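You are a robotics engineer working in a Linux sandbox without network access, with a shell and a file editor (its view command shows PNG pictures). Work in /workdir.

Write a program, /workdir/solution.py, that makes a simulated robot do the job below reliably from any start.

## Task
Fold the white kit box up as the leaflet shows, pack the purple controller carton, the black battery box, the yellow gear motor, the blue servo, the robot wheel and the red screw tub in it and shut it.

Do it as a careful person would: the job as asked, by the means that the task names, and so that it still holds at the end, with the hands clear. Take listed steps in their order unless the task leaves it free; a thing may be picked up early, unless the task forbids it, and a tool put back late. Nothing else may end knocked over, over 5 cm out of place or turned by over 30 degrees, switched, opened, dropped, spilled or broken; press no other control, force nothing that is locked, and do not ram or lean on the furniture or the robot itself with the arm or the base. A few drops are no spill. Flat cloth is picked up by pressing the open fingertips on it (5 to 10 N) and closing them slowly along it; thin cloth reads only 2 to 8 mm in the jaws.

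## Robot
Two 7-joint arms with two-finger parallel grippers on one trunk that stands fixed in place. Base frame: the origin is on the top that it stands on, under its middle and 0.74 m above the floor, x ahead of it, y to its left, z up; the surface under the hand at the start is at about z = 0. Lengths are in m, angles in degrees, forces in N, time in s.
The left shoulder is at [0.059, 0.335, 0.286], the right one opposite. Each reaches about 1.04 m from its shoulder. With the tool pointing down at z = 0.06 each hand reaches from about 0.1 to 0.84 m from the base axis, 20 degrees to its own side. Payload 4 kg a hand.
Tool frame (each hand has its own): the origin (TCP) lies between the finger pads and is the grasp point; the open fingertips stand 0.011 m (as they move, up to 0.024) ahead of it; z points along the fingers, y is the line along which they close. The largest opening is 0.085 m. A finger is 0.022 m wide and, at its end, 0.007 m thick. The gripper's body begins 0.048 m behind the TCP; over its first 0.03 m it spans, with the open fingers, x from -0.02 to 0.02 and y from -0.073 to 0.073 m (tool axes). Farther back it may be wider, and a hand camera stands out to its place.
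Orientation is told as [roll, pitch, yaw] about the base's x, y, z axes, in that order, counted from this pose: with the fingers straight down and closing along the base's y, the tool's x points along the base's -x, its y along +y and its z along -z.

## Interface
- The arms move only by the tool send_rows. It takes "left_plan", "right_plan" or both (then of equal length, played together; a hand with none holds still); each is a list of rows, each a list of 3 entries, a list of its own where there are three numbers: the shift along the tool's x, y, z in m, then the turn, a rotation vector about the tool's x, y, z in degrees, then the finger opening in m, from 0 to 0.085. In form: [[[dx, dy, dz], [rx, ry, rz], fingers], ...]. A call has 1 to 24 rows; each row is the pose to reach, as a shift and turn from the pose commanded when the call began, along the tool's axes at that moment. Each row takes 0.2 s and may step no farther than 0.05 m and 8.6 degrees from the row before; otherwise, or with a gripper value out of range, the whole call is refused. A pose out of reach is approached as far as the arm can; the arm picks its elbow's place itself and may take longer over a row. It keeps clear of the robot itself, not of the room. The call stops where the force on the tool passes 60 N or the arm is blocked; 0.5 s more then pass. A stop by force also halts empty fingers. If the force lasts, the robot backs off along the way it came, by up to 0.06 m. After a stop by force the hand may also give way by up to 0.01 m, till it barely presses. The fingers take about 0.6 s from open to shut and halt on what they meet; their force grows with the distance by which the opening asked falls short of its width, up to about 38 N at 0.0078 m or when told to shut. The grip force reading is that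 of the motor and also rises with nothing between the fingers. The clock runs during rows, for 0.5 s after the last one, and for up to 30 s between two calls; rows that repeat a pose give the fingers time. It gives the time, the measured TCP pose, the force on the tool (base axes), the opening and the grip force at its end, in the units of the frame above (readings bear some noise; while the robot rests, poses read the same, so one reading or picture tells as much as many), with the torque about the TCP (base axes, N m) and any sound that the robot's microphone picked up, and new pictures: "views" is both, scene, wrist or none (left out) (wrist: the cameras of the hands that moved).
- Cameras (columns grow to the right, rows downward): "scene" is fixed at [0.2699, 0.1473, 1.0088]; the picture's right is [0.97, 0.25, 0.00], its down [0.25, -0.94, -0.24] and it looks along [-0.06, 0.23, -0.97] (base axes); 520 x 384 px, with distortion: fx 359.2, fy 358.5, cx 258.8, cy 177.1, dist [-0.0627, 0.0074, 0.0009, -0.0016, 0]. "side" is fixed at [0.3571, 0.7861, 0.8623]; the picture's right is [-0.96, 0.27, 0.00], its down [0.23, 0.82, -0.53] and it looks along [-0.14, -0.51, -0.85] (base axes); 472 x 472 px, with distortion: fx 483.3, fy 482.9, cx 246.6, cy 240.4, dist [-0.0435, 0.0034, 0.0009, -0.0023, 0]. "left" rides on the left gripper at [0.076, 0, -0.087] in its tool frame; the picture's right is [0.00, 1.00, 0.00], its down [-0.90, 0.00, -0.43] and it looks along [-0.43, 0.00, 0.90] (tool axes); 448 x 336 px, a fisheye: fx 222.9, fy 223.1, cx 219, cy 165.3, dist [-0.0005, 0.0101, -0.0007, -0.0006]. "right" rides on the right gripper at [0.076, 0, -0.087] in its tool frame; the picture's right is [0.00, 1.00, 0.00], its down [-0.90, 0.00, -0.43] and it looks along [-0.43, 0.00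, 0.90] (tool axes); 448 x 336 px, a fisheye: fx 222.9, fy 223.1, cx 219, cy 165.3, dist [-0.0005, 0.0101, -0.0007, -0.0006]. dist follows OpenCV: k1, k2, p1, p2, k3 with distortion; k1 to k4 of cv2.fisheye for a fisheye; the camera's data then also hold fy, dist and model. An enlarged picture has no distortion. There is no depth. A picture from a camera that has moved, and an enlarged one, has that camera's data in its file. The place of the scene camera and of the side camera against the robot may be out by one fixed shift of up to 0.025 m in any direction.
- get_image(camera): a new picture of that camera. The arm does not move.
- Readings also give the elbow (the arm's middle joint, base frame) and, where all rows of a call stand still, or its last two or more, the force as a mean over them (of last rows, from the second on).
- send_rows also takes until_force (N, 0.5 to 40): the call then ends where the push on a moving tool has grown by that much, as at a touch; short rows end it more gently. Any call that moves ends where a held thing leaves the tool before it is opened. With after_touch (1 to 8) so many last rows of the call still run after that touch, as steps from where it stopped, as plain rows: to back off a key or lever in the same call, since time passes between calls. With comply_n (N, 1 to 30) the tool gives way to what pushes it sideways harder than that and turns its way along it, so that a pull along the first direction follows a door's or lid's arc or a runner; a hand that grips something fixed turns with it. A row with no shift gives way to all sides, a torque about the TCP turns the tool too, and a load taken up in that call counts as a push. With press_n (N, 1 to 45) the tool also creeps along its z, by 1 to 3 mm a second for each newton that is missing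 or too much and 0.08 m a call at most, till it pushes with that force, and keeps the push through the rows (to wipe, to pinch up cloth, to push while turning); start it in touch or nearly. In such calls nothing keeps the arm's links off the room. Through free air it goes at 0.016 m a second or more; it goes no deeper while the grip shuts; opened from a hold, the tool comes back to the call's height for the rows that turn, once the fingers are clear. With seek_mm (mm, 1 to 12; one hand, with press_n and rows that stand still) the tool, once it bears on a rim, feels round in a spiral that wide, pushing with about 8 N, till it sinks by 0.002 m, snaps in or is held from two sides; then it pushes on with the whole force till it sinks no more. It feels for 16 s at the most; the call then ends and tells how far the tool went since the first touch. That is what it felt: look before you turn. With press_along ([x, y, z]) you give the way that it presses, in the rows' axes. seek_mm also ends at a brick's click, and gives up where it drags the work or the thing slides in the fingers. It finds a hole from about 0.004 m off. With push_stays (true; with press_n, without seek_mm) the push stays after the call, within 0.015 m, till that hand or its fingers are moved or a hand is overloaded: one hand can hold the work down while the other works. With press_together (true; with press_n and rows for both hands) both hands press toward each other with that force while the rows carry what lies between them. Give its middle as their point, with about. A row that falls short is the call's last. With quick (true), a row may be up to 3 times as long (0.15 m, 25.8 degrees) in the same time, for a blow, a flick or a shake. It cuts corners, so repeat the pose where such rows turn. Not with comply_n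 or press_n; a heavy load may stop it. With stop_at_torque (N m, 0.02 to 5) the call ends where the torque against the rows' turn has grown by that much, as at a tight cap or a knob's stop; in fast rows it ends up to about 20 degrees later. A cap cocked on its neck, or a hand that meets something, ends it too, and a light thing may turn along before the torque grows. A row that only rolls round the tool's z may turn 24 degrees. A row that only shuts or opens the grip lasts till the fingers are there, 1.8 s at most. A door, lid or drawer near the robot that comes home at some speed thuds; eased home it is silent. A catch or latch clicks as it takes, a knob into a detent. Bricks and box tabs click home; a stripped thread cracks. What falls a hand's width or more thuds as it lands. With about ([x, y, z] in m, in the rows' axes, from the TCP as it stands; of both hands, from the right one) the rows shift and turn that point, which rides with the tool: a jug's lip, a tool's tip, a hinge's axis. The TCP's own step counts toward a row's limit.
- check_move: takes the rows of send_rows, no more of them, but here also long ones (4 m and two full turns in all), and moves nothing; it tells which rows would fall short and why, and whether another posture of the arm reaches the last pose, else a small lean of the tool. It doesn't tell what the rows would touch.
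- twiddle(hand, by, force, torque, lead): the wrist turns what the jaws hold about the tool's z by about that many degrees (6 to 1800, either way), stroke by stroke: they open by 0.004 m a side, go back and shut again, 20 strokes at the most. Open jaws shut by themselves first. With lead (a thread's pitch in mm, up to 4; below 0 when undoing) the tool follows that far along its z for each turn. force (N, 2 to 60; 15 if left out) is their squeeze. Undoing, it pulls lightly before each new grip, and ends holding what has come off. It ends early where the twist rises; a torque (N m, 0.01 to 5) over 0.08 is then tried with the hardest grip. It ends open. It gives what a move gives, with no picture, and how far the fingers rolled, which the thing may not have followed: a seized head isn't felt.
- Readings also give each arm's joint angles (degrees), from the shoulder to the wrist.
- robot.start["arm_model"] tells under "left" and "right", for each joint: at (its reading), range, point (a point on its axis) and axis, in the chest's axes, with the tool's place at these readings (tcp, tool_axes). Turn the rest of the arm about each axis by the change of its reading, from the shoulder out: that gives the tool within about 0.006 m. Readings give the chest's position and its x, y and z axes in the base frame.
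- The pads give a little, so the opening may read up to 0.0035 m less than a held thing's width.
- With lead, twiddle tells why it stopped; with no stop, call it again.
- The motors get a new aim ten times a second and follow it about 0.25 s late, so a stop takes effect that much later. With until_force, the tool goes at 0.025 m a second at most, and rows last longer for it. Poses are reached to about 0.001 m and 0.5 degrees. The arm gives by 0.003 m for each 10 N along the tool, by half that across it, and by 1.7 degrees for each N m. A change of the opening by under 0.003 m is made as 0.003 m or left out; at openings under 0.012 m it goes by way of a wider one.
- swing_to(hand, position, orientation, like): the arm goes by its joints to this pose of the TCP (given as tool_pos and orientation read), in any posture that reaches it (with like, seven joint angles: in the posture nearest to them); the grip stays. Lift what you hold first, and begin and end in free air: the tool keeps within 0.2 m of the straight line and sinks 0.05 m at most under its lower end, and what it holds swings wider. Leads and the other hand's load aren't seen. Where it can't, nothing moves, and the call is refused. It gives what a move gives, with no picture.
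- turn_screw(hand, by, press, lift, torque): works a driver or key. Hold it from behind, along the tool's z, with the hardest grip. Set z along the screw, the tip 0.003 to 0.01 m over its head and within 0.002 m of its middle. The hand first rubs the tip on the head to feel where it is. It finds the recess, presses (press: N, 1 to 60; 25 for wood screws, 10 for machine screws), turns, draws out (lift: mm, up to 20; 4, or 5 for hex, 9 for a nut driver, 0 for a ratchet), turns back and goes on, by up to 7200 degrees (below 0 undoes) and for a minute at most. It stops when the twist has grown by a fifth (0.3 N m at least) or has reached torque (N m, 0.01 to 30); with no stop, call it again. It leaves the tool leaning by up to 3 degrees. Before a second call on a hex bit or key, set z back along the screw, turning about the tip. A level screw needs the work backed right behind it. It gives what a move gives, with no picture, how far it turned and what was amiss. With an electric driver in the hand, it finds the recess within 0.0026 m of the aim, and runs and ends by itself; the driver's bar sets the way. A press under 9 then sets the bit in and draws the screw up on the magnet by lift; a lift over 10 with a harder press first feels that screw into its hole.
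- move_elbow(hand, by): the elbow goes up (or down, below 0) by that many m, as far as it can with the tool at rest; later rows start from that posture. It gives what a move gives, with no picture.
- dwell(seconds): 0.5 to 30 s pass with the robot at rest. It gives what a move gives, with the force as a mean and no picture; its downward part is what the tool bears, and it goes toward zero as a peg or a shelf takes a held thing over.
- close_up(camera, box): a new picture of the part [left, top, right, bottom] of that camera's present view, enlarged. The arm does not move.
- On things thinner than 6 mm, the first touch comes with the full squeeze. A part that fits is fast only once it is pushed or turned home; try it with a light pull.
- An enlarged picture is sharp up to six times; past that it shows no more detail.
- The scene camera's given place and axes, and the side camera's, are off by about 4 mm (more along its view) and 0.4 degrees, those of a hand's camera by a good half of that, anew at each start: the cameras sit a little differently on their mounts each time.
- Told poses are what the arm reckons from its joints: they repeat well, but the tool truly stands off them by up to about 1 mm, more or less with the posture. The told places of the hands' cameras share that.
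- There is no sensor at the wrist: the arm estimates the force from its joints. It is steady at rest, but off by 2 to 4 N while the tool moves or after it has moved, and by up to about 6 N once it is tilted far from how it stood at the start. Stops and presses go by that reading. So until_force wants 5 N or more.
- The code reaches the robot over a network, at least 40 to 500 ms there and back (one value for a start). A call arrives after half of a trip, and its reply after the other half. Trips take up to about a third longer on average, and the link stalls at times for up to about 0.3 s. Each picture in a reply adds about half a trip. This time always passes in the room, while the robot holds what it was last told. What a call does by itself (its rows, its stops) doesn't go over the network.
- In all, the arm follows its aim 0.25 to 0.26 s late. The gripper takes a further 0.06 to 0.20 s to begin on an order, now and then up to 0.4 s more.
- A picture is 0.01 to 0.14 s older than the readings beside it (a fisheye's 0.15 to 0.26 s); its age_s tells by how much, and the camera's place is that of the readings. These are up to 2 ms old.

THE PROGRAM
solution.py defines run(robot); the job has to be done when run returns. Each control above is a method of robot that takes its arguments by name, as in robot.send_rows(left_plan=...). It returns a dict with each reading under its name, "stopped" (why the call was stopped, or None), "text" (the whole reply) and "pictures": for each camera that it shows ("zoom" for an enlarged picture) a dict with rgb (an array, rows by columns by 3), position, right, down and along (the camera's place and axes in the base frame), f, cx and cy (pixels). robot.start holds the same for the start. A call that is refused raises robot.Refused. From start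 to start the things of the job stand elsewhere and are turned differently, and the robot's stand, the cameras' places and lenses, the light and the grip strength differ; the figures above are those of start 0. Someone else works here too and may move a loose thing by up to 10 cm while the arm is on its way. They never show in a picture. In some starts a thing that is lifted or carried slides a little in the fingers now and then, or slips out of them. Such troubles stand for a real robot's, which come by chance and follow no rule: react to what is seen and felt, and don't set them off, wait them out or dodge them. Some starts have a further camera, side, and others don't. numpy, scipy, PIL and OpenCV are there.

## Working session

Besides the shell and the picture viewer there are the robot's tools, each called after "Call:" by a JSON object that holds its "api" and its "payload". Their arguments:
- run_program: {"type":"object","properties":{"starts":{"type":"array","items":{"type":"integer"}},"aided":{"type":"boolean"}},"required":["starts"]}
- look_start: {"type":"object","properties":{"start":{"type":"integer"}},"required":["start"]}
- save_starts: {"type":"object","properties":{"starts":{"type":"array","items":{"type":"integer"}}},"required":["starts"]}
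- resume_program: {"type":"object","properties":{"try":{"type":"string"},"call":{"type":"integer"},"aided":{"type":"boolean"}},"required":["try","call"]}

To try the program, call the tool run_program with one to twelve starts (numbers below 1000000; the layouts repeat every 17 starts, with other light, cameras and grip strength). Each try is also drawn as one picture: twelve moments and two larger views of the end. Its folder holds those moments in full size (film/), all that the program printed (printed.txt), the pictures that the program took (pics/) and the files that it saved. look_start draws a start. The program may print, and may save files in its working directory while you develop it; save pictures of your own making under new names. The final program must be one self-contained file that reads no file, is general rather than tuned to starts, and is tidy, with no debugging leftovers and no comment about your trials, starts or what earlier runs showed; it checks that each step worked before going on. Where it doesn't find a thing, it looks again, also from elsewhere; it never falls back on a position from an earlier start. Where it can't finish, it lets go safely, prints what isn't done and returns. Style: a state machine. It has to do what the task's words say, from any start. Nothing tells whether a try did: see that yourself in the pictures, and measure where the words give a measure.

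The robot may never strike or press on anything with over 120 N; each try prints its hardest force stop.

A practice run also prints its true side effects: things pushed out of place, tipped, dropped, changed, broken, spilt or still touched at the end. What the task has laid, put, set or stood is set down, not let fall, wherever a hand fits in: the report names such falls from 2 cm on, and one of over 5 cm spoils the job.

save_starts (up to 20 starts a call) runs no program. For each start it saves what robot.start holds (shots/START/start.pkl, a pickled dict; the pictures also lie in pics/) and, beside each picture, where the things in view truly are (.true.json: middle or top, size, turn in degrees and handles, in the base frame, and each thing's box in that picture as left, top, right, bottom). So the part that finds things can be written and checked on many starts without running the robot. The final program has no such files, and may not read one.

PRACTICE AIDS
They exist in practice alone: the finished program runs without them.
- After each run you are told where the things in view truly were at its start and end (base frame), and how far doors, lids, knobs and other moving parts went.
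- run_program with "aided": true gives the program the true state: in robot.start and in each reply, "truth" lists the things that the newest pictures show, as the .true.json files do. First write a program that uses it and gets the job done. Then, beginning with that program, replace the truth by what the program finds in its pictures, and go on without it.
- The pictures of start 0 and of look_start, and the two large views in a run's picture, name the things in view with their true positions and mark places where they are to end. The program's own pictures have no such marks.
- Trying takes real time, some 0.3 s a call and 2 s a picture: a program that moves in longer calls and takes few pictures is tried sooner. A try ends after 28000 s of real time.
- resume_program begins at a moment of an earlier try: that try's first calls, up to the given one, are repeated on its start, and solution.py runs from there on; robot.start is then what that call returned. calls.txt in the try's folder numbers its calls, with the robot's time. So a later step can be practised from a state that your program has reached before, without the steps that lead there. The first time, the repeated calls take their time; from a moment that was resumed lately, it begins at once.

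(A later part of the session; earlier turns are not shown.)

```bash
cd /workdir && cat src/35_placing.py src/40_motion.py
```

```text
# ---------------------------------------------------------------- where the box should lie

GOOD_MERIT, CARD_MARGIN = 0.008, 0.007
PIXEL, CELL, YAW_STEP = 0.0025, 5, 5.0
SWING_ARM, LONG_CARRY = 0.2, 0.48
LONGEST_DRAG, DRAG_SLIP = 0.1, 1.5


def slide_frames(start, goal, step=0.02):
    """The box's frames on a straight way from start to goal."""
    swing = wrap(goal.yaw - start.yaw)
    count = int(max(np.linalg.norm(goal.origin - start.origin), 0.3 * np.radians(abs(swing))) / step) + 2
    return [Frame.on_table(*(start.origin + share * (goal.origin - start.origin))[:2], start.yaw + share * swing)
            for share in np.linspace(0, 1, count)]


def frames_along(corners, step):
    return corners[:1] + [frame for a, b in zip(corners, corners[1:]) for frame in slide_frames(a, b, step)[1:]]


class Lattice:
    """Places and turns of the box all over the table, and the shortest free slide to each of them."""

    def __init__(self, box, room, table, rim, may_turn):
        self.base, self.border = Frame(box.origin, table.frame.axes), int(0.36 / PIXEL)
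        self.yaws = box.yaw - self.base.yaw + (np.arange(-200, 201, YAW_STEP) if may_turn else np.zeros(1))
        ends = np.array([[-1], [1]]) * (table.half[:2] - 0.06) - table.frame.local(box.origin)[:2]
        first, last = (np.array([np.minimum(ends[0], 0), np.maximum(ends[1], 0)]) / (CELL * PIXEL)).astype(int)
        self.span, home = CELL * (last - first) + 1, (len(self.yaws) // 2, *-first)
        ticks = [np.arange(CELL * a - self.border, CELL * b + self.border + 1) * PIXEL for a, b in zip(first, last)]
        ground = self.base(np.stack(np.meshgrid(*ticks, [0.006], indexing="ij"), -1))
        self.low, self.footing = clearance(room, ground), -table.distance(ground[:, :, 0])
        self.high = np.minimum(self.low, clearance(STAND, ground))
        self.room = self.room_for(rim, FLOOR_CORNERS)
        passable = self.room >= CARD_MARGIN
        near_home = tuple(slice(max(i - 2, 0), i + 3) for i in home)
        passable[near_home] |= self.room[near_home] >= self.room[home]
        regions = ndimage.label(passable, np.ones((3, 3, 3)))[0]
        self.nodes = np.argwhere(regions == regions[home])
        self.marks = (self.nodes - home) * (SWING_ARM * np.radians(YAW_STEP), CELL * PIXEL, CELL * PIXEL)
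        pairs = spatial.cKDTree(self.nodes).query_pairs(1.8, output_type="ndarray").T
        tight = 1 + 150 * np.maximum(0.02 - self.at_nodes(self.room), 0)
        lengths = np.linalg.norm(self.marks[pairs[0]] - self.marks[pairs[1]], axis=1) * tight[pairs].mean(0)
        graph = sparse.coo_matrix((lengths, pairs), (len(self.nodes),) * 2)
        start = np.abs(self.marks).sum(1).argmin()
        self.way, self.before = sparse.csgraph.dijkstra(graph, False, start, True)

    def at_nodes(self, volume):
        return volume[tuple(self.nodes.T)]

    def least_under(self, field, points):
        least = np.ones((len(self.yaws), *(self.span // CELL + 1)))
        points = points[np.unique((points[:, :2] / 0.008).round(), axis=0, return_index=True)[1]]
        for layer, yaw in zip(least, self.yaws):
            for i, j, _ in (points @ turn(Z, yaw).T / PIXEL).round().astype(int) + self.border:
                np.minimum(layer, field[i:i + self.span[0]:CELL, j:j + self.span[1]:CELL], out=layer)
        return least

    def room_for(self, points, backed):
        """The room round card points, flat ones passing under the robot's feet, and the table left round others."""
        raised = points[:, 2] > 0.006
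        return np.minimum.reduce([self.least_under(self.low, points[~raised]), self.least_under(self.high, points[raised]),
                                  self.least_under(self.footing, backed)])

    def frame(self, node):
        return self.base.moved(*self.marks[node, 1:], self.yaws[self.nodes[node, 0]])

    def around(self, frame, radius):
        swing = SWING_ARM * np.radians(wrap(self.yaws[self.nodes[:, 0]] + self.base.yaw - frame.yaw))
        offsets = np.c_[swing, self.marks[:, 1:] - self.base.local(frame.origin)[:2]]
        return np.flatnonzero(np.linalg.norm(offsets, axis=1) < radius)

    def path(self, node):
        """The corners of the slide to a node."""
        chain = [node]
        while self.before[chain[-1]] >= 0:
            chain.append(self.before[chain[-1]])
        chain, corners = chain[::-1], [0]
        room = self.at_nodes(self.room)[chain]
        while corners[-1] < len(chain) - 1:
            a = corners[-1]
            for b in range(len(chain) - 1, a, -1):
                line = np.linspace(self.nodes[chain[a]], self.nodes[chain[b]], 2 * (b - a) + 1)
                passed = ndimage.map_coordinates(self.room, line.T, order=1, mode="nearest").min()
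                if b == a + 1 or (passed > min(room[a:b + 1].min(), 0.02) - 0.002 and abs(line[-1, 0] - line[0, 0]) < 20):
                    corners.append(b)
                    break
        return [self.frame(chain[i]) for i in corners]


class Placer:
    """Judges where on the table the box gives the arms room for what comes next."""

    def __init__(self, planner):
        self.planner, self.table, self.ahead, folds = planner, None, {}, {}
        self.tray, self.goal, self.pickers = None, None, dict.fromkeys(KINDS, HANDS)
        for name in itertools.chain(*STAGES):
            self.ahead[name] = Step(name, folds)
            folds.update(outcomes(name)[-1])

    def plan(self, step, box, joints_now=None, rough=False):
        """The hands' parts in a step where the box lies: (merit, worker, holder), or None."""
        sweep = box(step.sweep)
        room = min(clearance(self.planner.room, sweep), clearance(STAND, sweep[sweep[:, 2] > 0.006]))
        if room < 0.005 or self.table.distance(box(step.backing)).max() > 0:
            return None
        work, hold = step.rough if rough else (step.work, step.hold)
        if hold:
            plan = self.planner.together(work, hold, box, joints_now, 2 if rough else 8)
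        else:
            choice = self.planner.alone(work, box, joints_now, self.pickers.get(step.name, HANDS))
            plan = choice and (merit(choice.room, choice.price), choice, None)
        return plan and (min(plan[0], room + 0.002), *plan[1:])

    def prospect(self, box, stages, rough):
        """About how many of the coming steps can be made where the box lies, the roomy ones counting more."""
        total = 0.0
        for stage in stages:
            plans = [self.plan(self.ahead[name], box, rough=rough) for name in stage]
            merits = np.array([plan[0] for plan in plans if plan and plan[0] > 0])
            total += np.minimum(0.2 + 70 * merits, 0.8 + 12 * merits).sum() * (0.3 if stage[0] in KINDS else 1)
            rough = True
            if len(merits) < len(stage):
                break
        return total

    def goals(self, lattice, stages, toil):
        """Nodes of the lattice at which the job can go on, the best first; the search widens till it finds a good one."""
        fits = [lattice.room_for(self.ahead[name].sweep, self.ahead[name].backing) for name in stages[0]]
        fits = np.clip([lattice.at_nodes(np.minimum(fit, lattice.room)) - 0.004 for fit in fits], 0, 0.012).sum(0)
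        rated = {}

        def rate(nodes, count, reach=1.0):
            nodes = np.array([node for node in nodes if fits[node] > 0 and node not in rated], int)
            chance = fits[nodes] * np.exp(-toil[nodes] / reach)
            for node in nodes[np.argsort(self.planner.random.exponential(size=len(nodes)) / chance)[:count]]:
                rated[node] = self.prospect(lattice.frame(node), stages, True)
            return sorted((node for node in rated if rated[node] > 0), key=lambda node: toil[node] - rated[node])

        if self.goal:
            rate(lattice.around(self.goal, 0.02), 8)
        for count, reach in ((70, 0.3), (140, 0.6), (400, 3.0), (1200, 9.0)):
            best = rate(range(len(fits)), count, reach)
            for rank in (2, 1, 0, 0)[max(3 - len(best), 0):] if best else ():
                best = rate(lattice.around(lattice.frame(best[rank]), 0.035), 8)
            if best and rated[best[0]] > 0.8 - count / 1000:
                break
        return best

    def first_leg(self, frames, grips, joints_now):
        """The part of a slide that one grip can take, if other grips can take the rest: (frames, choice), or None."""
        for count in dict.fromkeys(max(2, round(share * len(frames))) for share in (1, 0.8, 0.6, 0.4, 0.2)):
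            part = frames[:count]
            choice = self.planner.alone(grips.carried(part[:-1:2] + part[-1:]), Frame(), joints_now)
            if choice:
                return (part, choice) if count == len(frames) or self.first_leg(frames[count - 1:], grips, None) else None
        return None

    def first_drag(self, frames, joints_now):
        """The part of a straight slide that one pressing fingertip can take: (frames, choice), or None."""
        for share in (1, 0.7, 0.4):
            part = frames[:max(2, round(share * min(len(frames), LONGEST_DRAG / 0.01 + 1)))]
            overshot = Frame(part[0].origin + DRAG_SLIP * (part[-1].origin - part[0].origin), part[0].axes)
            choice = self.planner.alone(holds(FLOOR_SPOTS, []).carried([part[0], overshot]), Frame(), joints_now)
            if choice:
                return part, choice
        return None

    def move(self, box, folds, stages, joints_now=None):
        """The best slide for the coming steps, as far as one hold can take it: (frames, choice), or None."""
        grips, failed = wall_grips(folds), []
        lattice = Lattice(box, self.planner.room, self.table, rim_points(Frame(), folds), grips is not None)
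        carry = np.linalg.norm(lattice.marks[:, 1:] - lattice.base.local(self.tray.origin)[:2], axis=1)
        toil = (2 if grips else 5) * lattice.way + 15 * np.maximum(carry - LONG_CARRY, 0)
        for node in self.goals(lattice, stages, toil):
            if len(failed) < 12 and lattice.way[node] > 0 and not any(node in near for near in failed):
                corners, self.goal = lattice.path(node), lattice.frame(node)
                leg = (self.first_leg(frames_along(corners, 0.02), grips, joints_now) if grips
                       else self.first_drag(frames_along(corners[:2], 0.01), joints_now))
                if leg:
                    return leg
                failed.append(lattice.around(self.goal, 0.03))
        return None
# ---------------------------------------------------------------- moving the hands

MOST_ROWS, ROW_TURN, TOUCH_FORCE = 24, 8.0, 12


def between(a, b, share):
    twist = Rotation.from_matrix(a.axes.T @ b.axes).as_rotvec()
    return Pose(a.position + (b.position - a.position) * share, a.axes @ Rotation.from_rotvec(twist * share).as_matrix(),
                a.width + (b.width - a.width) * share, b.pace)


def rows_needed(a, b):
    twist = np.degrees(Rotation.from_matrix(a.axes.T @ b.axes).magnitude())
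    way = np.linalg.norm(b.position - a.position) + abs(b.width - a.width) / 2
    return max(1, int(np.ceil(max(way / b.pace, twist / ROW_TURN) - 1e-6)))


class Hands:
    """Both arms: what they read, what they were last told, and how they get about."""

    def __init__(self, robot, planner):
        self.robot, self.planner = robot, planner
        self.reading, self.aim, self.clicks = dict(robot.start), {}, 0
        for hand in HANDS:
            self.aim[hand] = self.pose(hand)

    def note(self, reply):
        self.reading.update(reply)
        self.clicks += str(reply.get("sound", "")).count("click")
        return reply

    def pose(self, hand):
        axes = Rotation.from_euler("xyz", self.reading[hand + "_orientation"], degrees=True).as_matrix() @ TOOL_DOWN
        return Pose(np.array(self.reading[hand + "_tool_pos"]), axes, np.clip(self.width(hand), 0, WIDEST))

    def width(self, hand):
        return self.reading[hand + "_width"]

    def force(self, hand):
        return np.array(self.reading[hand + "_wrist_force"])

    def joints(self):
        return {hand: np.radians(self.reading[hand + "_joint angles"]) for hand in HANDS}

    def spheres(self, hand):
        return self.planner.arms[hand].spheres(self.joints()[hand][None], self.pose(hand).width)

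    def settle(self, hand):
        self.aim[hand] = self.pose(hand)._replace(width=self.aim[hand].width)

    def follow(self, ways, may_stop=False, **options):
        """Take the hands through their lists of poses together; True unless the robot stopped on the way."""
        rows, last = [], {hand: self.aim[hand] for hand in ways}
        for goals in zip(*ways.values()):
            goals = {hand: self.loaded(hand, goal) for hand, goal in zip(ways, goals)}
            count = max(rows_needed(last[hand], goal) for hand, goal in goals.items())
            rows += [{hand: between(last[hand], goal, (i + 1) / count) for hand, goal in goals.items()}
                     for i in range(count)]
            last = goals
        while rows:
            batch = rows[:MOST_ROWS]
            plans = {hand + "_plan": [self.row(self.aim[hand], row[hand]) for row in batch] for hand in ways}
            reply = self.note(self.robot.send_rows(**plans, **options))
            self.aim.update(batch[-1])
            stop, short = reply["stopped"] or "", any("out of reach" in key for key in reply)
            if not stop and not short:
                rows = rows[MOST_ROWS:]
                continue
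            for hand in ways:
                self.settle(hand)
            if may_stop and not short:
                return False
            if "left the tool" not in stop:
                raise Trouble(stop or "a pose is out of reach")
            rest = rows[int(re.search(r"row (\d+)", stop).group(1)):] or rows[-1:]
            return self.follow({hand: [row[hand] for row in rest] for hand in ways}, **options)
        return True

    @staticmethod
    def row(origin, pose):
        shift = origin.axes.T @ (pose.position - origin.position)
        twist = Rotation.from_matrix(origin.axes.T @ pose.axes).as_rotvec(degrees=True)
        return [shift.round(5).tolist(), twist.round(3).tolist(), float(np.clip(pose.width, 0, WIDEST))]

    def shift(self, hand, by, pace=FAST, **options):
        aim = self.aim[hand]
        return self.follow({hand: [aim._replace(position=aim.position + by, pace=pace)]}, **options)

    def set_jaws(self, hand, width):
        if abs(width - self.aim[hand].width) > 0.002:
            self.follow({hand: [self.aim[hand]._replace(width=width, pace=FAST)]})

    def feel_down(self, hand, pose):
        """Go down to a pose unless something is in the way; gives the height that was left."""
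        self.follow({hand: [pose]}, may_stop=True, until_force=TOUCH_FORCE)
        return self.aim[hand].position[2] - pose.position[2]

    def give(self, hand):
        return self.planner.arms[hand].give(self.joints()[hand])

    def push(self, hand):
        """The force that the hand puts on things, from how far it stays behind its aim."""
        return np.linalg.solve(self.give(hand), self.aim[hand].position - self.pose(hand).position)

    def loaded(self, hand, pose):
        """The aim at which the hand bears straight down at a pose with its load."""
        return pose._replace(position=pose.position - pose.load * self.give(hand) @ Z, load=0.0) if pose.load else pose

    def swing(self, hand, joints, splits=2):
        """Swing to a posture; where the arm finds no way, take it in halves and at last by rows."""
        position, axes = (a[0] for a in self.planner.arms[hand].forward(joints[None])[:2])
        angles = Rotation.from_matrix(axes @ TOOL_DOWN).as_euler("xyz", degrees=True)
        try:
            reply = self.note(self.robot.swing_to(hand=hand, position=position.tolist(), orientation=angles.tolist(),
                                                  like=np.degrees(joints).round(2).tolist()))
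        except self.robot.Refused:
            if not splits:
                self.follow({hand: [Pose(position, axes, self.aim[hand].width, 0.025)]})
                return
            self.swing(hand, (self.joints()[hand] + joints) / 2, splits - 1)
            self.swing(hand, joints, splits - 1)
            return
        self.settle(hand)
        if reply["stopped"]:
            raise Trouble(reply["stopped"])

    def itinerary(self, goals, widths, obstacles, keep_off):
        """Swings, one arm at a time, that end in the goal postures with an idle arm clear of the work."""
        now, idle = self.joints(), [hand for hand in HANDS if hand not in goals]
        in_the_way = [hand for hand in idle if gap_between(self.spheres(hand), keep_off[OTHER[hand]], ARM_RADII) < 0.03]
        rests = {hand: self.planner.rests(hand, now, obstacles, np.r_[self.spheres(OTHER[hand]), keep_off[OTHER[hand]]])
                 for hand in HANDS}
        beginnings = [[]] + [[(hand, rests[hand][rank])] for rank in range(3) for hand in HANDS if rank < len(rests[hand])]
        beginnings += [[(hand, rests[hand][-1]) for hand in order] for order in (HANDS, HANDS[::-1]) if all(rests.values())]
        orders = [first + [(hand, goals[hand]) for hand in order] for first in beginnings for order in itertools.permutations(goals)
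                  if set(in_the_way) <= set(dict(first)) and not (first and first[-1][0] == order[0] and len(goals) > 1)]
        for rounds in (0, 40, 400):
            for order in orders:
                joints, swings = dict(now), []
                for hand, goal in order:
                    other = self.planner.arms[OTHER[hand]].spheres(joints[OTHER[hand]][None], widths[OTHER[hand]])
                    postures = Router(self.planner, hand, joints[hand], goal, widths[hand], obstacles, other).route(rounds)
                    if postures is None:
                        break
                    joints[hand] = goal
                    swings.append((hand, postures))
                else:
                    return swings
        for hand, goal in goals.items():
            self.planner.shunned[hand].append(goal)
        raise Trouble("no free way for the arms")

    def bring(self, choices, frame, obstacles):
        """Take the hands to where their strokes begin."""
        starts = {choice.hand: choice.stroke.placed(frame).poses()[0] for choice in choices}
        goals = {c.hand: self.planner.arms[c.hand].refine(c.joints[0], *starts[c.hand][:2]) for c in choices}
        widths = {hand: max(self.pose(hand).width, starts.get(hand, self.aim[hand]).width) for hand in HANDS}
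        keep_off = {**{hand: self.spheres(hand) for hand in HANDS}, **{choice.hand: choice.spheres for choice in choices}}
        for hand, postures in self.itinerary(goals, widths, obstacles, keep_off):
            for joints in postures:
                if np.abs(joints - self.joints()[hand]).max() > 0.03:
                    self.swing(hand, joints)
        self.follow({hand: [pose._replace(pace=FAST)] for hand, pose in starts.items()})
```

```bash
cd /workdir && cat src/50_job.py
```

```text
# ---------------------------------------------------------------- the state machine

MOST_TRIES, MOST_SLIDES, MOST_TROUBLES = 5, 7, 14
CLEAR_VOTE, FOLDED_EAR_WIDTH, LEAST_GRIP = 120, 0.0052, 0.009

# A thing in a hand: the tool's lean, the thing's measures as it is held, and where it was taken.
Grip = collections.namedtuple("Grip", "hand lean kind origin")


def apart(a, b, points):
    return np.linalg.norm(a(points) - b(points), axis=-1).max()


def item_block(name, frame):
    kind = KINDS[name]
    half = vec(kind.length, kind.width, 0) * (0.44 if kind.round else 0.5)
    return Block(frame, -half, half + Z * (kind.height + TRAY_FLOOR))


class Job:
    """Each state is a method that does its part and returns the next state."""

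    def __init__(self, robot):
        self.robot, self.planner = robot, Planner(robot.start)
        self.hands = Hands(robot, self.planner)
        self.eyes, self.placer = Eyes(robot, self.hands), Placer(self.planner)
        self.todo, self.tries = list(itertools.chain(*STAGES)), collections.Counter()
        self.step = self.plan = self.held = self.last_place = self.unchecked = self.pinched = self.overlooked = None
        self.slides, self.troubles, self.sights, self.stowed = 0, 0, [], set()

    def run(self):
        state = self.survey
        while state:
            try:
                state = state()
            except (Trouble, self.robot.Refused) as trouble:
                print(f"{self.step or 'looking round'}: {trouble}")
                self.troubles += 1
                state = self.recover if self.troubles <= MOST_TROUBLES else None
        print("Not done: " + ", ".join(self.todo) if self.todo else "The box is folded, packed and shut.")

    # ---- what the states share

    @property
    def box(self):
        return self.eyes.tracker.box

    @property
    def folds(self):
        return self.eyes.tracker.folds

    def stages(self):
        return [names for names in ([name for name in stage if name in self.todo] for stage in STAGES) if names]

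    def bring(self, choices, frame):
        self.hands.bring(choices, frame, standing_blocks(self.box, self.folds))

    def touched(self, shift):
        self.eyes.tracker.loosen(shift, 2.0)
        self.sights = []

    def go_and_see(self, target, distance, hands=HANDS):
        """Take a hand's camera to a new view of a place; gives the pictures, those of the fixed cameras too."""
        choices = []
        for hand in hands:
            blockers = np.r_[POLE_SPHERES, BASE_SPHERES, np.c_[self.hands.spheres(OTHER[hand])[0], ARM_RADII]]
            earlier = [axes for other, axes in self.sights if other == hand or len(hands) > 1]
            options = viewpoints(target, distance, self.hands.aim[hand].width, earlier, blockers)
            options.avoiding(standing_blocks(self.box, self.folds), allowance=-0.02)
            survey = self.planner.survey(hand, options, Frame(), self.hands.joints())
            gaps = gap_between(survey.spheres, self.hands.spheres(OTHER[hand]), ARM_RADII)[:, 0]
            choices += [choice._replace(price=choice.price + 0.008 * (gap < 0.03)) for choice, gap in zip(survey, gaps)]
        choice = max(choices, key=lambda c: merit(c.room, c.price), default=None)
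        if not choice:
            return self.eyes.look(*hands, *self.eyes.fixed)
        self.sights.append((choice.hand, choice.stroke.axes[0]))
        self.bring([choice], Frame())
        return self.eyes.look(choice.hand, *self.eyes.fixed)

    def see_box(self, *hands):
        """Make sure of the box's place, from where the hands are or else from better places."""
        verdict = self.eyes.follow_box(self.eyes.look(*hands, *self.eyes.fixed[:1]))
        for attempt in range(4):
            if verdict != "lost" and self.eyes.tracker.doubt() < 0.0022:
                return attempt == 0
            verdict = self.eyes.follow_box(self.go_and_see(self.box.origin, 0.4), reach=0.16 + 0.2 * attempt)
        if verdict == "lost":
            raise Trouble("the box is not to be found")
        return False

    def still_there(self, planned, *hands):
        """A last look with the hands in place; true if the plan holds."""
        return self.see_box(*hands) and apart(planned, self.box, FLOOR_CORNERS) < 0.008

    def learn_room(self, views):
        self.planner.things = self.eyes.obstacles(views)
        self.placer.table, self.placer.tray = self.eyes.table, self.eyes.tray

    # ---- the states

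    def survey(self):
        """Find everything, and let each hand's camera see the blank from two sides, which shows how it is mounted."""
        eyes = self.eyes
        views = eyes.look(*eyes.fixed, *HANDS)
        for _ in range(2):
            eyes.find_all(views)
            self.learn_room(views)
            left, right = (self.go_and_see(self.box(Y * 0.06), 0.42, (hand,)) for hand in HANDS)
            views += left[:1] + right
        if eyes.follow_box(left[:1] + right, reach=0.3) != "seen":
            raise Trouble("the blank is not to be found")
        along = eyes.table.frame.axes[:, 0] * np.sign((self.box.origin - eyes.tray.origin) @ eyes.table.frame.axes[:, 0])
        views += self.go_and_see(eyes.table.frame.origin + along * (eyes.table.half[0] - 0.25), 0.5)
        self.learn_room(views)
        return self.choose

    def choose(self):
        """Take the roomiest step of those that are due, or make room."""
        if self.held:
            return self.stow
        if not self.todo:
            return None
        due = self.stages()[0]
        self.step = due[0]
        if any(self.tries[name] >= MOST_TRIES for name in due) or self.slides > MOST_SLIDES:
            return self.give_up
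        if self.step in KINDS and self.unseen():
            return self.seek
        for name in set(due) & set(KINDS):
            self.placer.pickers[name] = [hand for hand in HANDS if self.pick_plan(name, hand, GRIP_LEANS)]
        if self.step in KINDS and not any(self.placer.pickers[name] for name in due):
            return self.unblock
        plans = {name: self.placer.plan(Step(name, self.folds), self.box, self.hands.joints()) for name in due}
        plans = {name: plan for name, plan in plans.items() if plan and plan[0] > GOOD_MERIT - 0.006 * self.slides}
        if not plans:
            return self.slide
        self.step = max(plans, key=lambda name: plans[name][0] - 0.01 * self.tries[name])
        self.plan = plans[self.step]
        return self.fetch if self.step in KINDS else self.fold

    def slide(self):
        """Move the box over the table: by a standing wall, or while it is flat with a pressing fingertip."""
        self.slides += 1
        planned = self.box
        move = self.placer.move(planned, self.folds, self.stages(), self.hands.joints())
        if not move:
            return self.choose
        frames, choice = move
        if apart(frames[-1], self.placer.goal, FLOOR_CORNERS) > 0.01:
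            self.slides -= 0.7
        hand, stroke = choice.hand, choice.stroke
        self.bring([choice], planned)
        if not self.still_there(planned, hand):
            return self.choose
        way = stroke.placed(self.box).poses()
        self.touched(0.004)
        if "wall" in stroke.note:
            self.hands.follow({hand: way[1:] + way[-1:] * 2})
            for frame in (frames[1:][i:i + 12] for i in range(0, len(frames) - 1, 12)):
                self.hands.follow({hand: [stroke.placed(f).poses()[-1]._replace(pace=0.015) for f in frame]})
                self.eyes.tracker.put_box(frame[-1], 0.004)
            self.hands.follow({hand: stroke.placed(frames[-1]).poses()[-2::-1]})
        else:
            self.drag(hand, way, frames[-1].origin)
        self.see_box(hand)
        return self.choose

    def drag(self, hand, way, goal):
        """The fingertip slips on the card, so look how far the card has followed and go on."""
        pressing, left = way[-1], DRAG_SLIP * np.linalg.norm(goal - self.box.origin)
        self.hands.follow({hand: way[1:]})
        for _ in range(3):
            rest = goal - self.box.origin
            length = min(np.linalg.norm(rest), left)
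            if length < 0.004:
                break
            pressing, left = pressing._replace(position=pressing.position + unit(rest) * length), left - length
            self.hands.follow({hand: [pressing]})
            self.eyes.tracker.put_box(Frame(self.box.origin + unit(rest) * length / DRAG_SLIP, self.box.axes), 0.008)
            self.eyes.follow_box(self.eyes.look(hand, *self.eyes.fixed))
        self.hands.follow({hand: [pressing._replace(position=pressing.position + Z * HOVER, load=0.0, pace=0.02)]})

    def fold(self):
        """One hand presses the card down, where the step needs that, and the other makes the stroke."""
        planned, (_, worker, holder) = self.box, self.plan
        choices = [choice for choice in (worker, holder) if choice]
        self.bring(choices, planned)
        if not self.still_there(planned, *(choice.hand for choice in choices)):
            self.tries[self.step] += 0.5
            return self.choose
        self.tries[self.step] += 1
        if holder:
            press = holder.stroke.placed(self.box).poses()
            self.hands.follow({holder.hand: press[1:4]})
            self.touched(0.0007)
            verdict = self.eyes.follow_box(self.eyes.look(worker.hand))
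            if apart(planned, self.box, FLOOR_CORNERS) > 0.012 or verdict == "lost" and self.tries[self.step] < 2:
                self.hands.follow({holder.hand: press[2::-1]})
                self.touched(0.004)
                self.see_box(*HANDS)
                return self.choose
        way, pause = worker.stroke.placed(self.box).poses(), worker.stroke.note.get("pause", 0)
        self.unchecked, self.pinched, self.hands.clicks = self.step, None, 0
        self.hands.follow({worker.hand: way[:pause]})
        self.pinched = self.hands.width(worker.hand)
        if self.step in ("inner wall", "lid"):
            return self.shut if self.step == "lid" else self.seat
        self.hands.follow({worker.hand: way[pause:]})
        if holder:
            self.hands.follow({holder.hand: press[-2::-1]})
        return self.check

    def seat(self):
        """While the jaws hold the two walls together, the other hand presses on their top; it stays till the jaws are out."""
        _, worker, holder = self.plan
        way = worker.stroke.placed(self.box).poses(worker.stroke.note["pause"])
        press = holder.stroke.placed(self.box).poses(4)
        self.hands.follow({holder.hand: press[:-5]})
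        self.hands.follow({holder.hand: press[-5:-2]}, may_stop=True)
        for ways in ({worker.hand: way[:-1]}, {holder.hand: press[-2:-1]}, {worker.hand: way[-1:]}, {holder.hand: press[-1:]}):
            self.hands.follow(ways)
        return self.check

    def shut(self):
        """The front hand lets go of the wall and tucks the flap in, while the rear hand brings the lid down."""
        _, rear, front = self.plan
        pause, propped = rear.stroke.note["pause"], rear.stroke.note["propped"]
        lid, tuck = (choice.stroke.placed(self.box).poses() for choice in (rear, front))
        for ways in ({front.hand: tuck[4:6]}, {rear.hand: lid[pause:propped]}, {front.hand: tuck[6:-3]},
                     {rear.hand: [lid[propped]], front.hand: [tuck[-3]]}, {front.hand: tuck[-2:]},
                     {rear.hand: lid[propped + 1:]}):
            self.hands.follow(ways)
        return self.check

    def check(self):
        """See what the stroke has done to the creases."""
        name, eyes, possible = self.unchecked, self.eyes, outcomes(self.unchecked)
        good = np.array([made(name, {**self.folds, **outcome}) for outcome in possible])
        clicked, verdicts = self.hands.clicks >= 2, set()
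        felt = (self.pinched or 0) > FOLDED_EAR_WIDTH if name in EARS else name == "inner wall" and clicked
        self.touched(0.003 if self.plan[2] else 0.008)
        eyes.expect(possible, 1 + 2 * CLEAR_VOTE * felt)
        for attempt in range(4):
            crease = self.box(PANELS[name].crease * (0.5, 0.7, 0))
            views = self.go_and_see(crease, 0.36) if attempt else eyes.look(*HANDS, *eyes.fixed)
            verdict = eyes.follow_box(views, possible, 0.16 + 0.05 * attempt)
            verdicts.add(verdict)
            lead = abs(eyes.votes[good].max() - eyes.votes[~good].max())
            exact = name in EARS + ("inner wall",) or eyes.tracker.doubt(name) < 2.5
            if verdict != "lost" and lead > CLEAR_VOTE and exact and eyes.tracker.doubt() < 0.0022:
                break
        if "seen" not in verdicts:
            raise Trouble("the box is not to be made out")
        self.unchecked, self.slides = None, 0
        if made(name, self.folds) and (name != "inner wall" or clicked or self.tries[name] >= 3):
            self.todo.remove(name)
            eyes.tracker.fasten(LOCKED if name == "inner wall" else {})
        else:
            self.hands.set_jaws(self.plan[1].hand, WIDEST)
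        return self.choose

    def seek(self):
        """Look for the things that are still to be packed: where they should be, then all over the table.

        One that was set down in the box and is nowhere else is only hidden there."""
        eyes, table = self.eyes, self.eyes.table
        places = [(place, 0.3, 0.24) for place in (self.last_place, eyes.tray.origin, self.box.origin) if place is not None]
        places += [(table.frame(X * share * table.half[0]), 0.45, 2.0) for share in (0, 0.6, -0.6)]
        for target, distance, reach in places:
            if self.unseen():
                views = self.go_and_see(target, distance)
                for name in self.unseen():
                    if eyes.find_item(name, views, target, reach):
                        self.take_stock(name)
        for name in self.unseen():
            self.tries[name] += 2
            if name in self.stowed:
                self.stowed.remove(name)
                self.todo.remove(name)
        return self.choose if set(self.todo) & set(KINDS) else self.count

    def unseen(self):
        return [name for name in KINDS if name in self.todo and name not in self.eyes.items]

    def other_things(self, name):
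        places = {**self.eyes.items, **{other: self.box @ slot_of(KINDS[other]) for other in set(KINDS) - set(self.todo)}}
        return [item_block(other, frame) for other, frame in places.items() if other != name]

    def pick_plan(self, name, hand, leans, by_its_ends=False):
        item, options = self.eyes.items[name], pick_strokes(KINDS[name], leans, by_its_ends)
        obstacles = self.other_things(name) + standing_blocks(self.box, self.folds)
        options.room = np.minimum(options.room, 2 * clearance(obstacles, item(options.spheres), HAND_RADII).min(1) + 0.016)
        return self.planner.without("tray").alone(options, item, self.hands.joints(), (hand,))

    def place_plan(self, grip, joints):
        options = stowing_strokes(grip.kind, (grip.lean,), self.folds)
        return self.planner.alone(options, self.box, {grip.hand: joints}, (grip.hand,))

    def fetch(self):
        """Take the next thing up, in a way in which it can be put into the box."""
        pairs = []
        for hand, lean in itertools.product(self.placer.pickers[self.step], GRIP_LEANS):
            pick = self.pick_plan(self.step, hand, (lean,))
            place = pick and self.place_plan(Grip(hand, lean, KINDS[self.step], None), pick.joints[-1])
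            if place:
                pairs.append((merit(min(pick.room, place.room), pick.price + place.price), pick))
        if not pairs:
            return self.slide
        return self.stow if self.take(max(pairs, key=lambda pair: pair[0])[1]) else self.choose

    def unblock(self):
        """No finger gets down beside the things that are left: take one by its ends and set it apart."""
        for name, hand in itertools.product(self.stages()[0], HANDS):
            pick = self.pick_plan(name, hand, GRIP_LEANS, by_its_ends=True)
            if pick:
                self.step = name
                return self.put_back if self.take(pick) else self.choose
        self.tries[self.step] += 1
        del self.eyes.items[self.step]
        return self.slide

    def take(self, pick):
        """Look again from above, since the thing may have been moved, and take it up; true if it is held."""
        name, eyes, hands, hand = self.step, self.eyes, self.hands, pick.hand
        kind, planned = KINDS[name], eyes.items.pop(name)
        self.last_place = planned.origin
        self.tries[name] += 0.5
        self.bring([pick], planned)
        seen = eyes.find_item(name, eyes.look(hand), planned.origin, 0.14)
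        if not seen and self.overlooked != name:
            self.overlooked = name
            return False
        found, self.overlooked = eyes.items.setdefault(name, planned), None
        item = Frame(found.origin, planned.axes @ turn(Z, 0.0 if kind.round else wrap(found.yaw - planned.yaw, 180)))
        if apart(planned, item, np.r_[[X, -X]] * 0.05) > 0.02:
            return False
        way = pick.stroke.placed(item).poses()
        del eyes.items[name]
        hands.follow({hand: way[:2]})
        if hands.feel_down(hand, way[2]) < 0.006:
            hands.follow({hand: way[3:]})
            hands.set_jaws(hand, 0.0)
            if LEAST_GRIP < hands.width(hand) < way[2].width - 0.002:
                facing = Frame(item.origin, turn(Z, pick.stroke.note["yaw"]) @ item.axes)
                self.held = Grip(hand, pick.stroke.note["lean"], kind._replace(width=hands.width(hand)), facing)
                hands.shift(hand, Z * HOVER, 0.02)
                return True
        hands.set_jaws(hand, way[0].width)
        hands.follow({hand: way[:1]})
        return False

    def holding(self):
        """Whether the thing is still between the fingers; if not, it should lie about under them."""
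        hand = self.held.hand
        self.last_place = self.hands.pose(hand).position * (1, 1, 0)
        if self.hands.width(hand) < LEAST_GRIP:
            self.held = None
        return bool(self.held)

    def set_down(self, way):
        """Lower the held thing till it stands and let it go; False, with it still held, if it met something high up."""
        hand, hands = self.held.hand, self.hands
        hands.follow({hand: way[:2]})
        stands = hands.feel_down(hand, way[2]) < 0.028 and self.holding()
        if stands:
            self.held = None
            hands.set_jaws(hand, hands.width(hand) + 0.008)
        hands.follow({hand: [way[-1]._replace(width=hands.aim[hand].width)]})
        return stands

    def stow(self):
        """Set the held thing down in its place in the box, and see that it stands there."""
        name, planned, grip = self.step, self.box, self.held
        if not self.holding():
            return self.choose
        place = self.place_plan(grip, self.hands.joints()[grip.hand])
        if not place or self.tries[name] > MOST_TRIES:
            return self.put_back
        self.bring([place], planned)
        if not self.holding() or not self.still_there(planned, grip.hand):
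            return self.choose
        done = self.set_down(place.stroke.placed(self.box).poses())
        self.touched(0.0007 if done else 0.004)
        if not done:
            self.tries[name] += 1
            return self.choose
        self.eyes.items[name], self.slides = self.box @ slot_of(grip.kind), 0
        self.eyes.find_item(name, self.eyes.look(grip.hand), self.last_place, 0.12)
        self.take_stock(name)
        return self.choose if set(self.todo) & set(KINDS) else self.count

    def take_stock(self, name):
        self.stowed.discard(name)
        if self.packed(name):
            self.stowed.add(name)
            self.todo.remove(name)

    def inside(self, name):
        return (np.abs(self.box.local(self.eyes.items[name].origin)[:2]) < (HALF_X - 0.01, HALF_Y - 0.01)).all()

    def packed(self, name):
        """Whether a thing lies in the box, and either in its own place or where it is better left."""
        kind, item = KINDS[name], self.eyes.items[name]
        if not self.inside(name):
            return False
        askew = not kind.round and abs(wrap(item.yaw - self.box.yaw - 90, 180)) > 20
        placed = not askew and np.linalg.norm(item.origin - self.box((*kind.slot, 0))) < 0.01
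        return placed or self.tries[name] > 1.5 or not any(self.pick_plan(name, hand, GRIP_LEANS) for hand in HANDS)

    def put_back(self):
        """Set the held thing down where the tray has most room."""
        grip, others = self.held, self.other_things(self.step)
        spots = self.eyes.tray([(x, y, 0) for x in np.linspace(-0.05, 0.05, 5) for y in np.linspace(-0.08, 0.08, 7)])
        room = np.minimum(clearance(others, spots[:, None]), 0.06) - 0.05 * np.linalg.norm(spots - grip.origin.origin, axis=1)
        options = place_strokes(grip.kind, (grip.lean,), Frame(Z * TRAY_FLOOR))
        for spot in [*spots[np.argsort(-room)[:4]], grip.origin.origin]:
            frame = Frame(spot, grip.origin.axes)
            choice = self.planner.without("tray").alone(options, frame, self.hands.joints(), (grip.hand,))
            if choice:
                self.bring([choice], frame)
                if self.set_down(choice.stroke.placed(frame).poses()) or not self.held:
                    return self.choose
        raise Trouble("there is no place to set the thing down")

    def count(self):
        """See all six things in the box before it is shut."""
        missing = [name for name in KINDS if name in self.stowed]
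        for _ in range(3):
            if missing:
                views = self.go_and_see(self.box.origin, 0.3)
                self.eyes.follow_box(views)
                missing = [name for name in missing
                           if not (self.eyes.find_item(name, views[:1], self.box.origin, 0.11) and self.inside(name))]
        for name in missing:
            self.eyes.items.pop(name, None)
            self.tries[name] += 1
        self.todo += missing
        return self.choose

    def recover(self):
        """Let go of the card, lift the hands clear and see how things stand."""
        if self.troubles == MOST_TROUBLES:
            return self.give_up
        for hand in sorted(HANDS, key=lambda hand: self.hands.push(hand)[2], reverse=True):
            self.lift(hand)
        if not self.step:
            return self.survey
        if self.unchecked:
            return self.check
        self.touched(0.004)
        self.see_box(*HANDS)
        return self.choose

    def lift(self, hand):
        hands, aim = self.hands, self.hands.aim[hand]
        if aim.position[2] < HOVER + 0.04:
            if not (self.held and self.held.hand == hand) and hands.width(hand) > aim.width + 0.001:
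                hands.set_jaws(hand, min(hands.width(hand) + 0.016, WIDEST))
            way = 2 * Z - aim.axes[:, 2]
            hands.shift(hand, way / way[2] * (HOVER + 0.05 - aim.position[2]), EASY, may_stop=True)

    def give_up(self):
        """Set down what is held, right where it is, and lift the hands clear."""
        if self.held:
            hand, aim, self.held = self.held.hand, self.hands.aim[self.held.hand], None
            self.hands.feel_down(hand, aim._replace(position=aim.position * (1, 1, 0) + Z * 0.025, pace=0.02))
        for hand in HANDS:
            self.lift(hand)
        return None


def run(robot):
    Job(robot).run()
```

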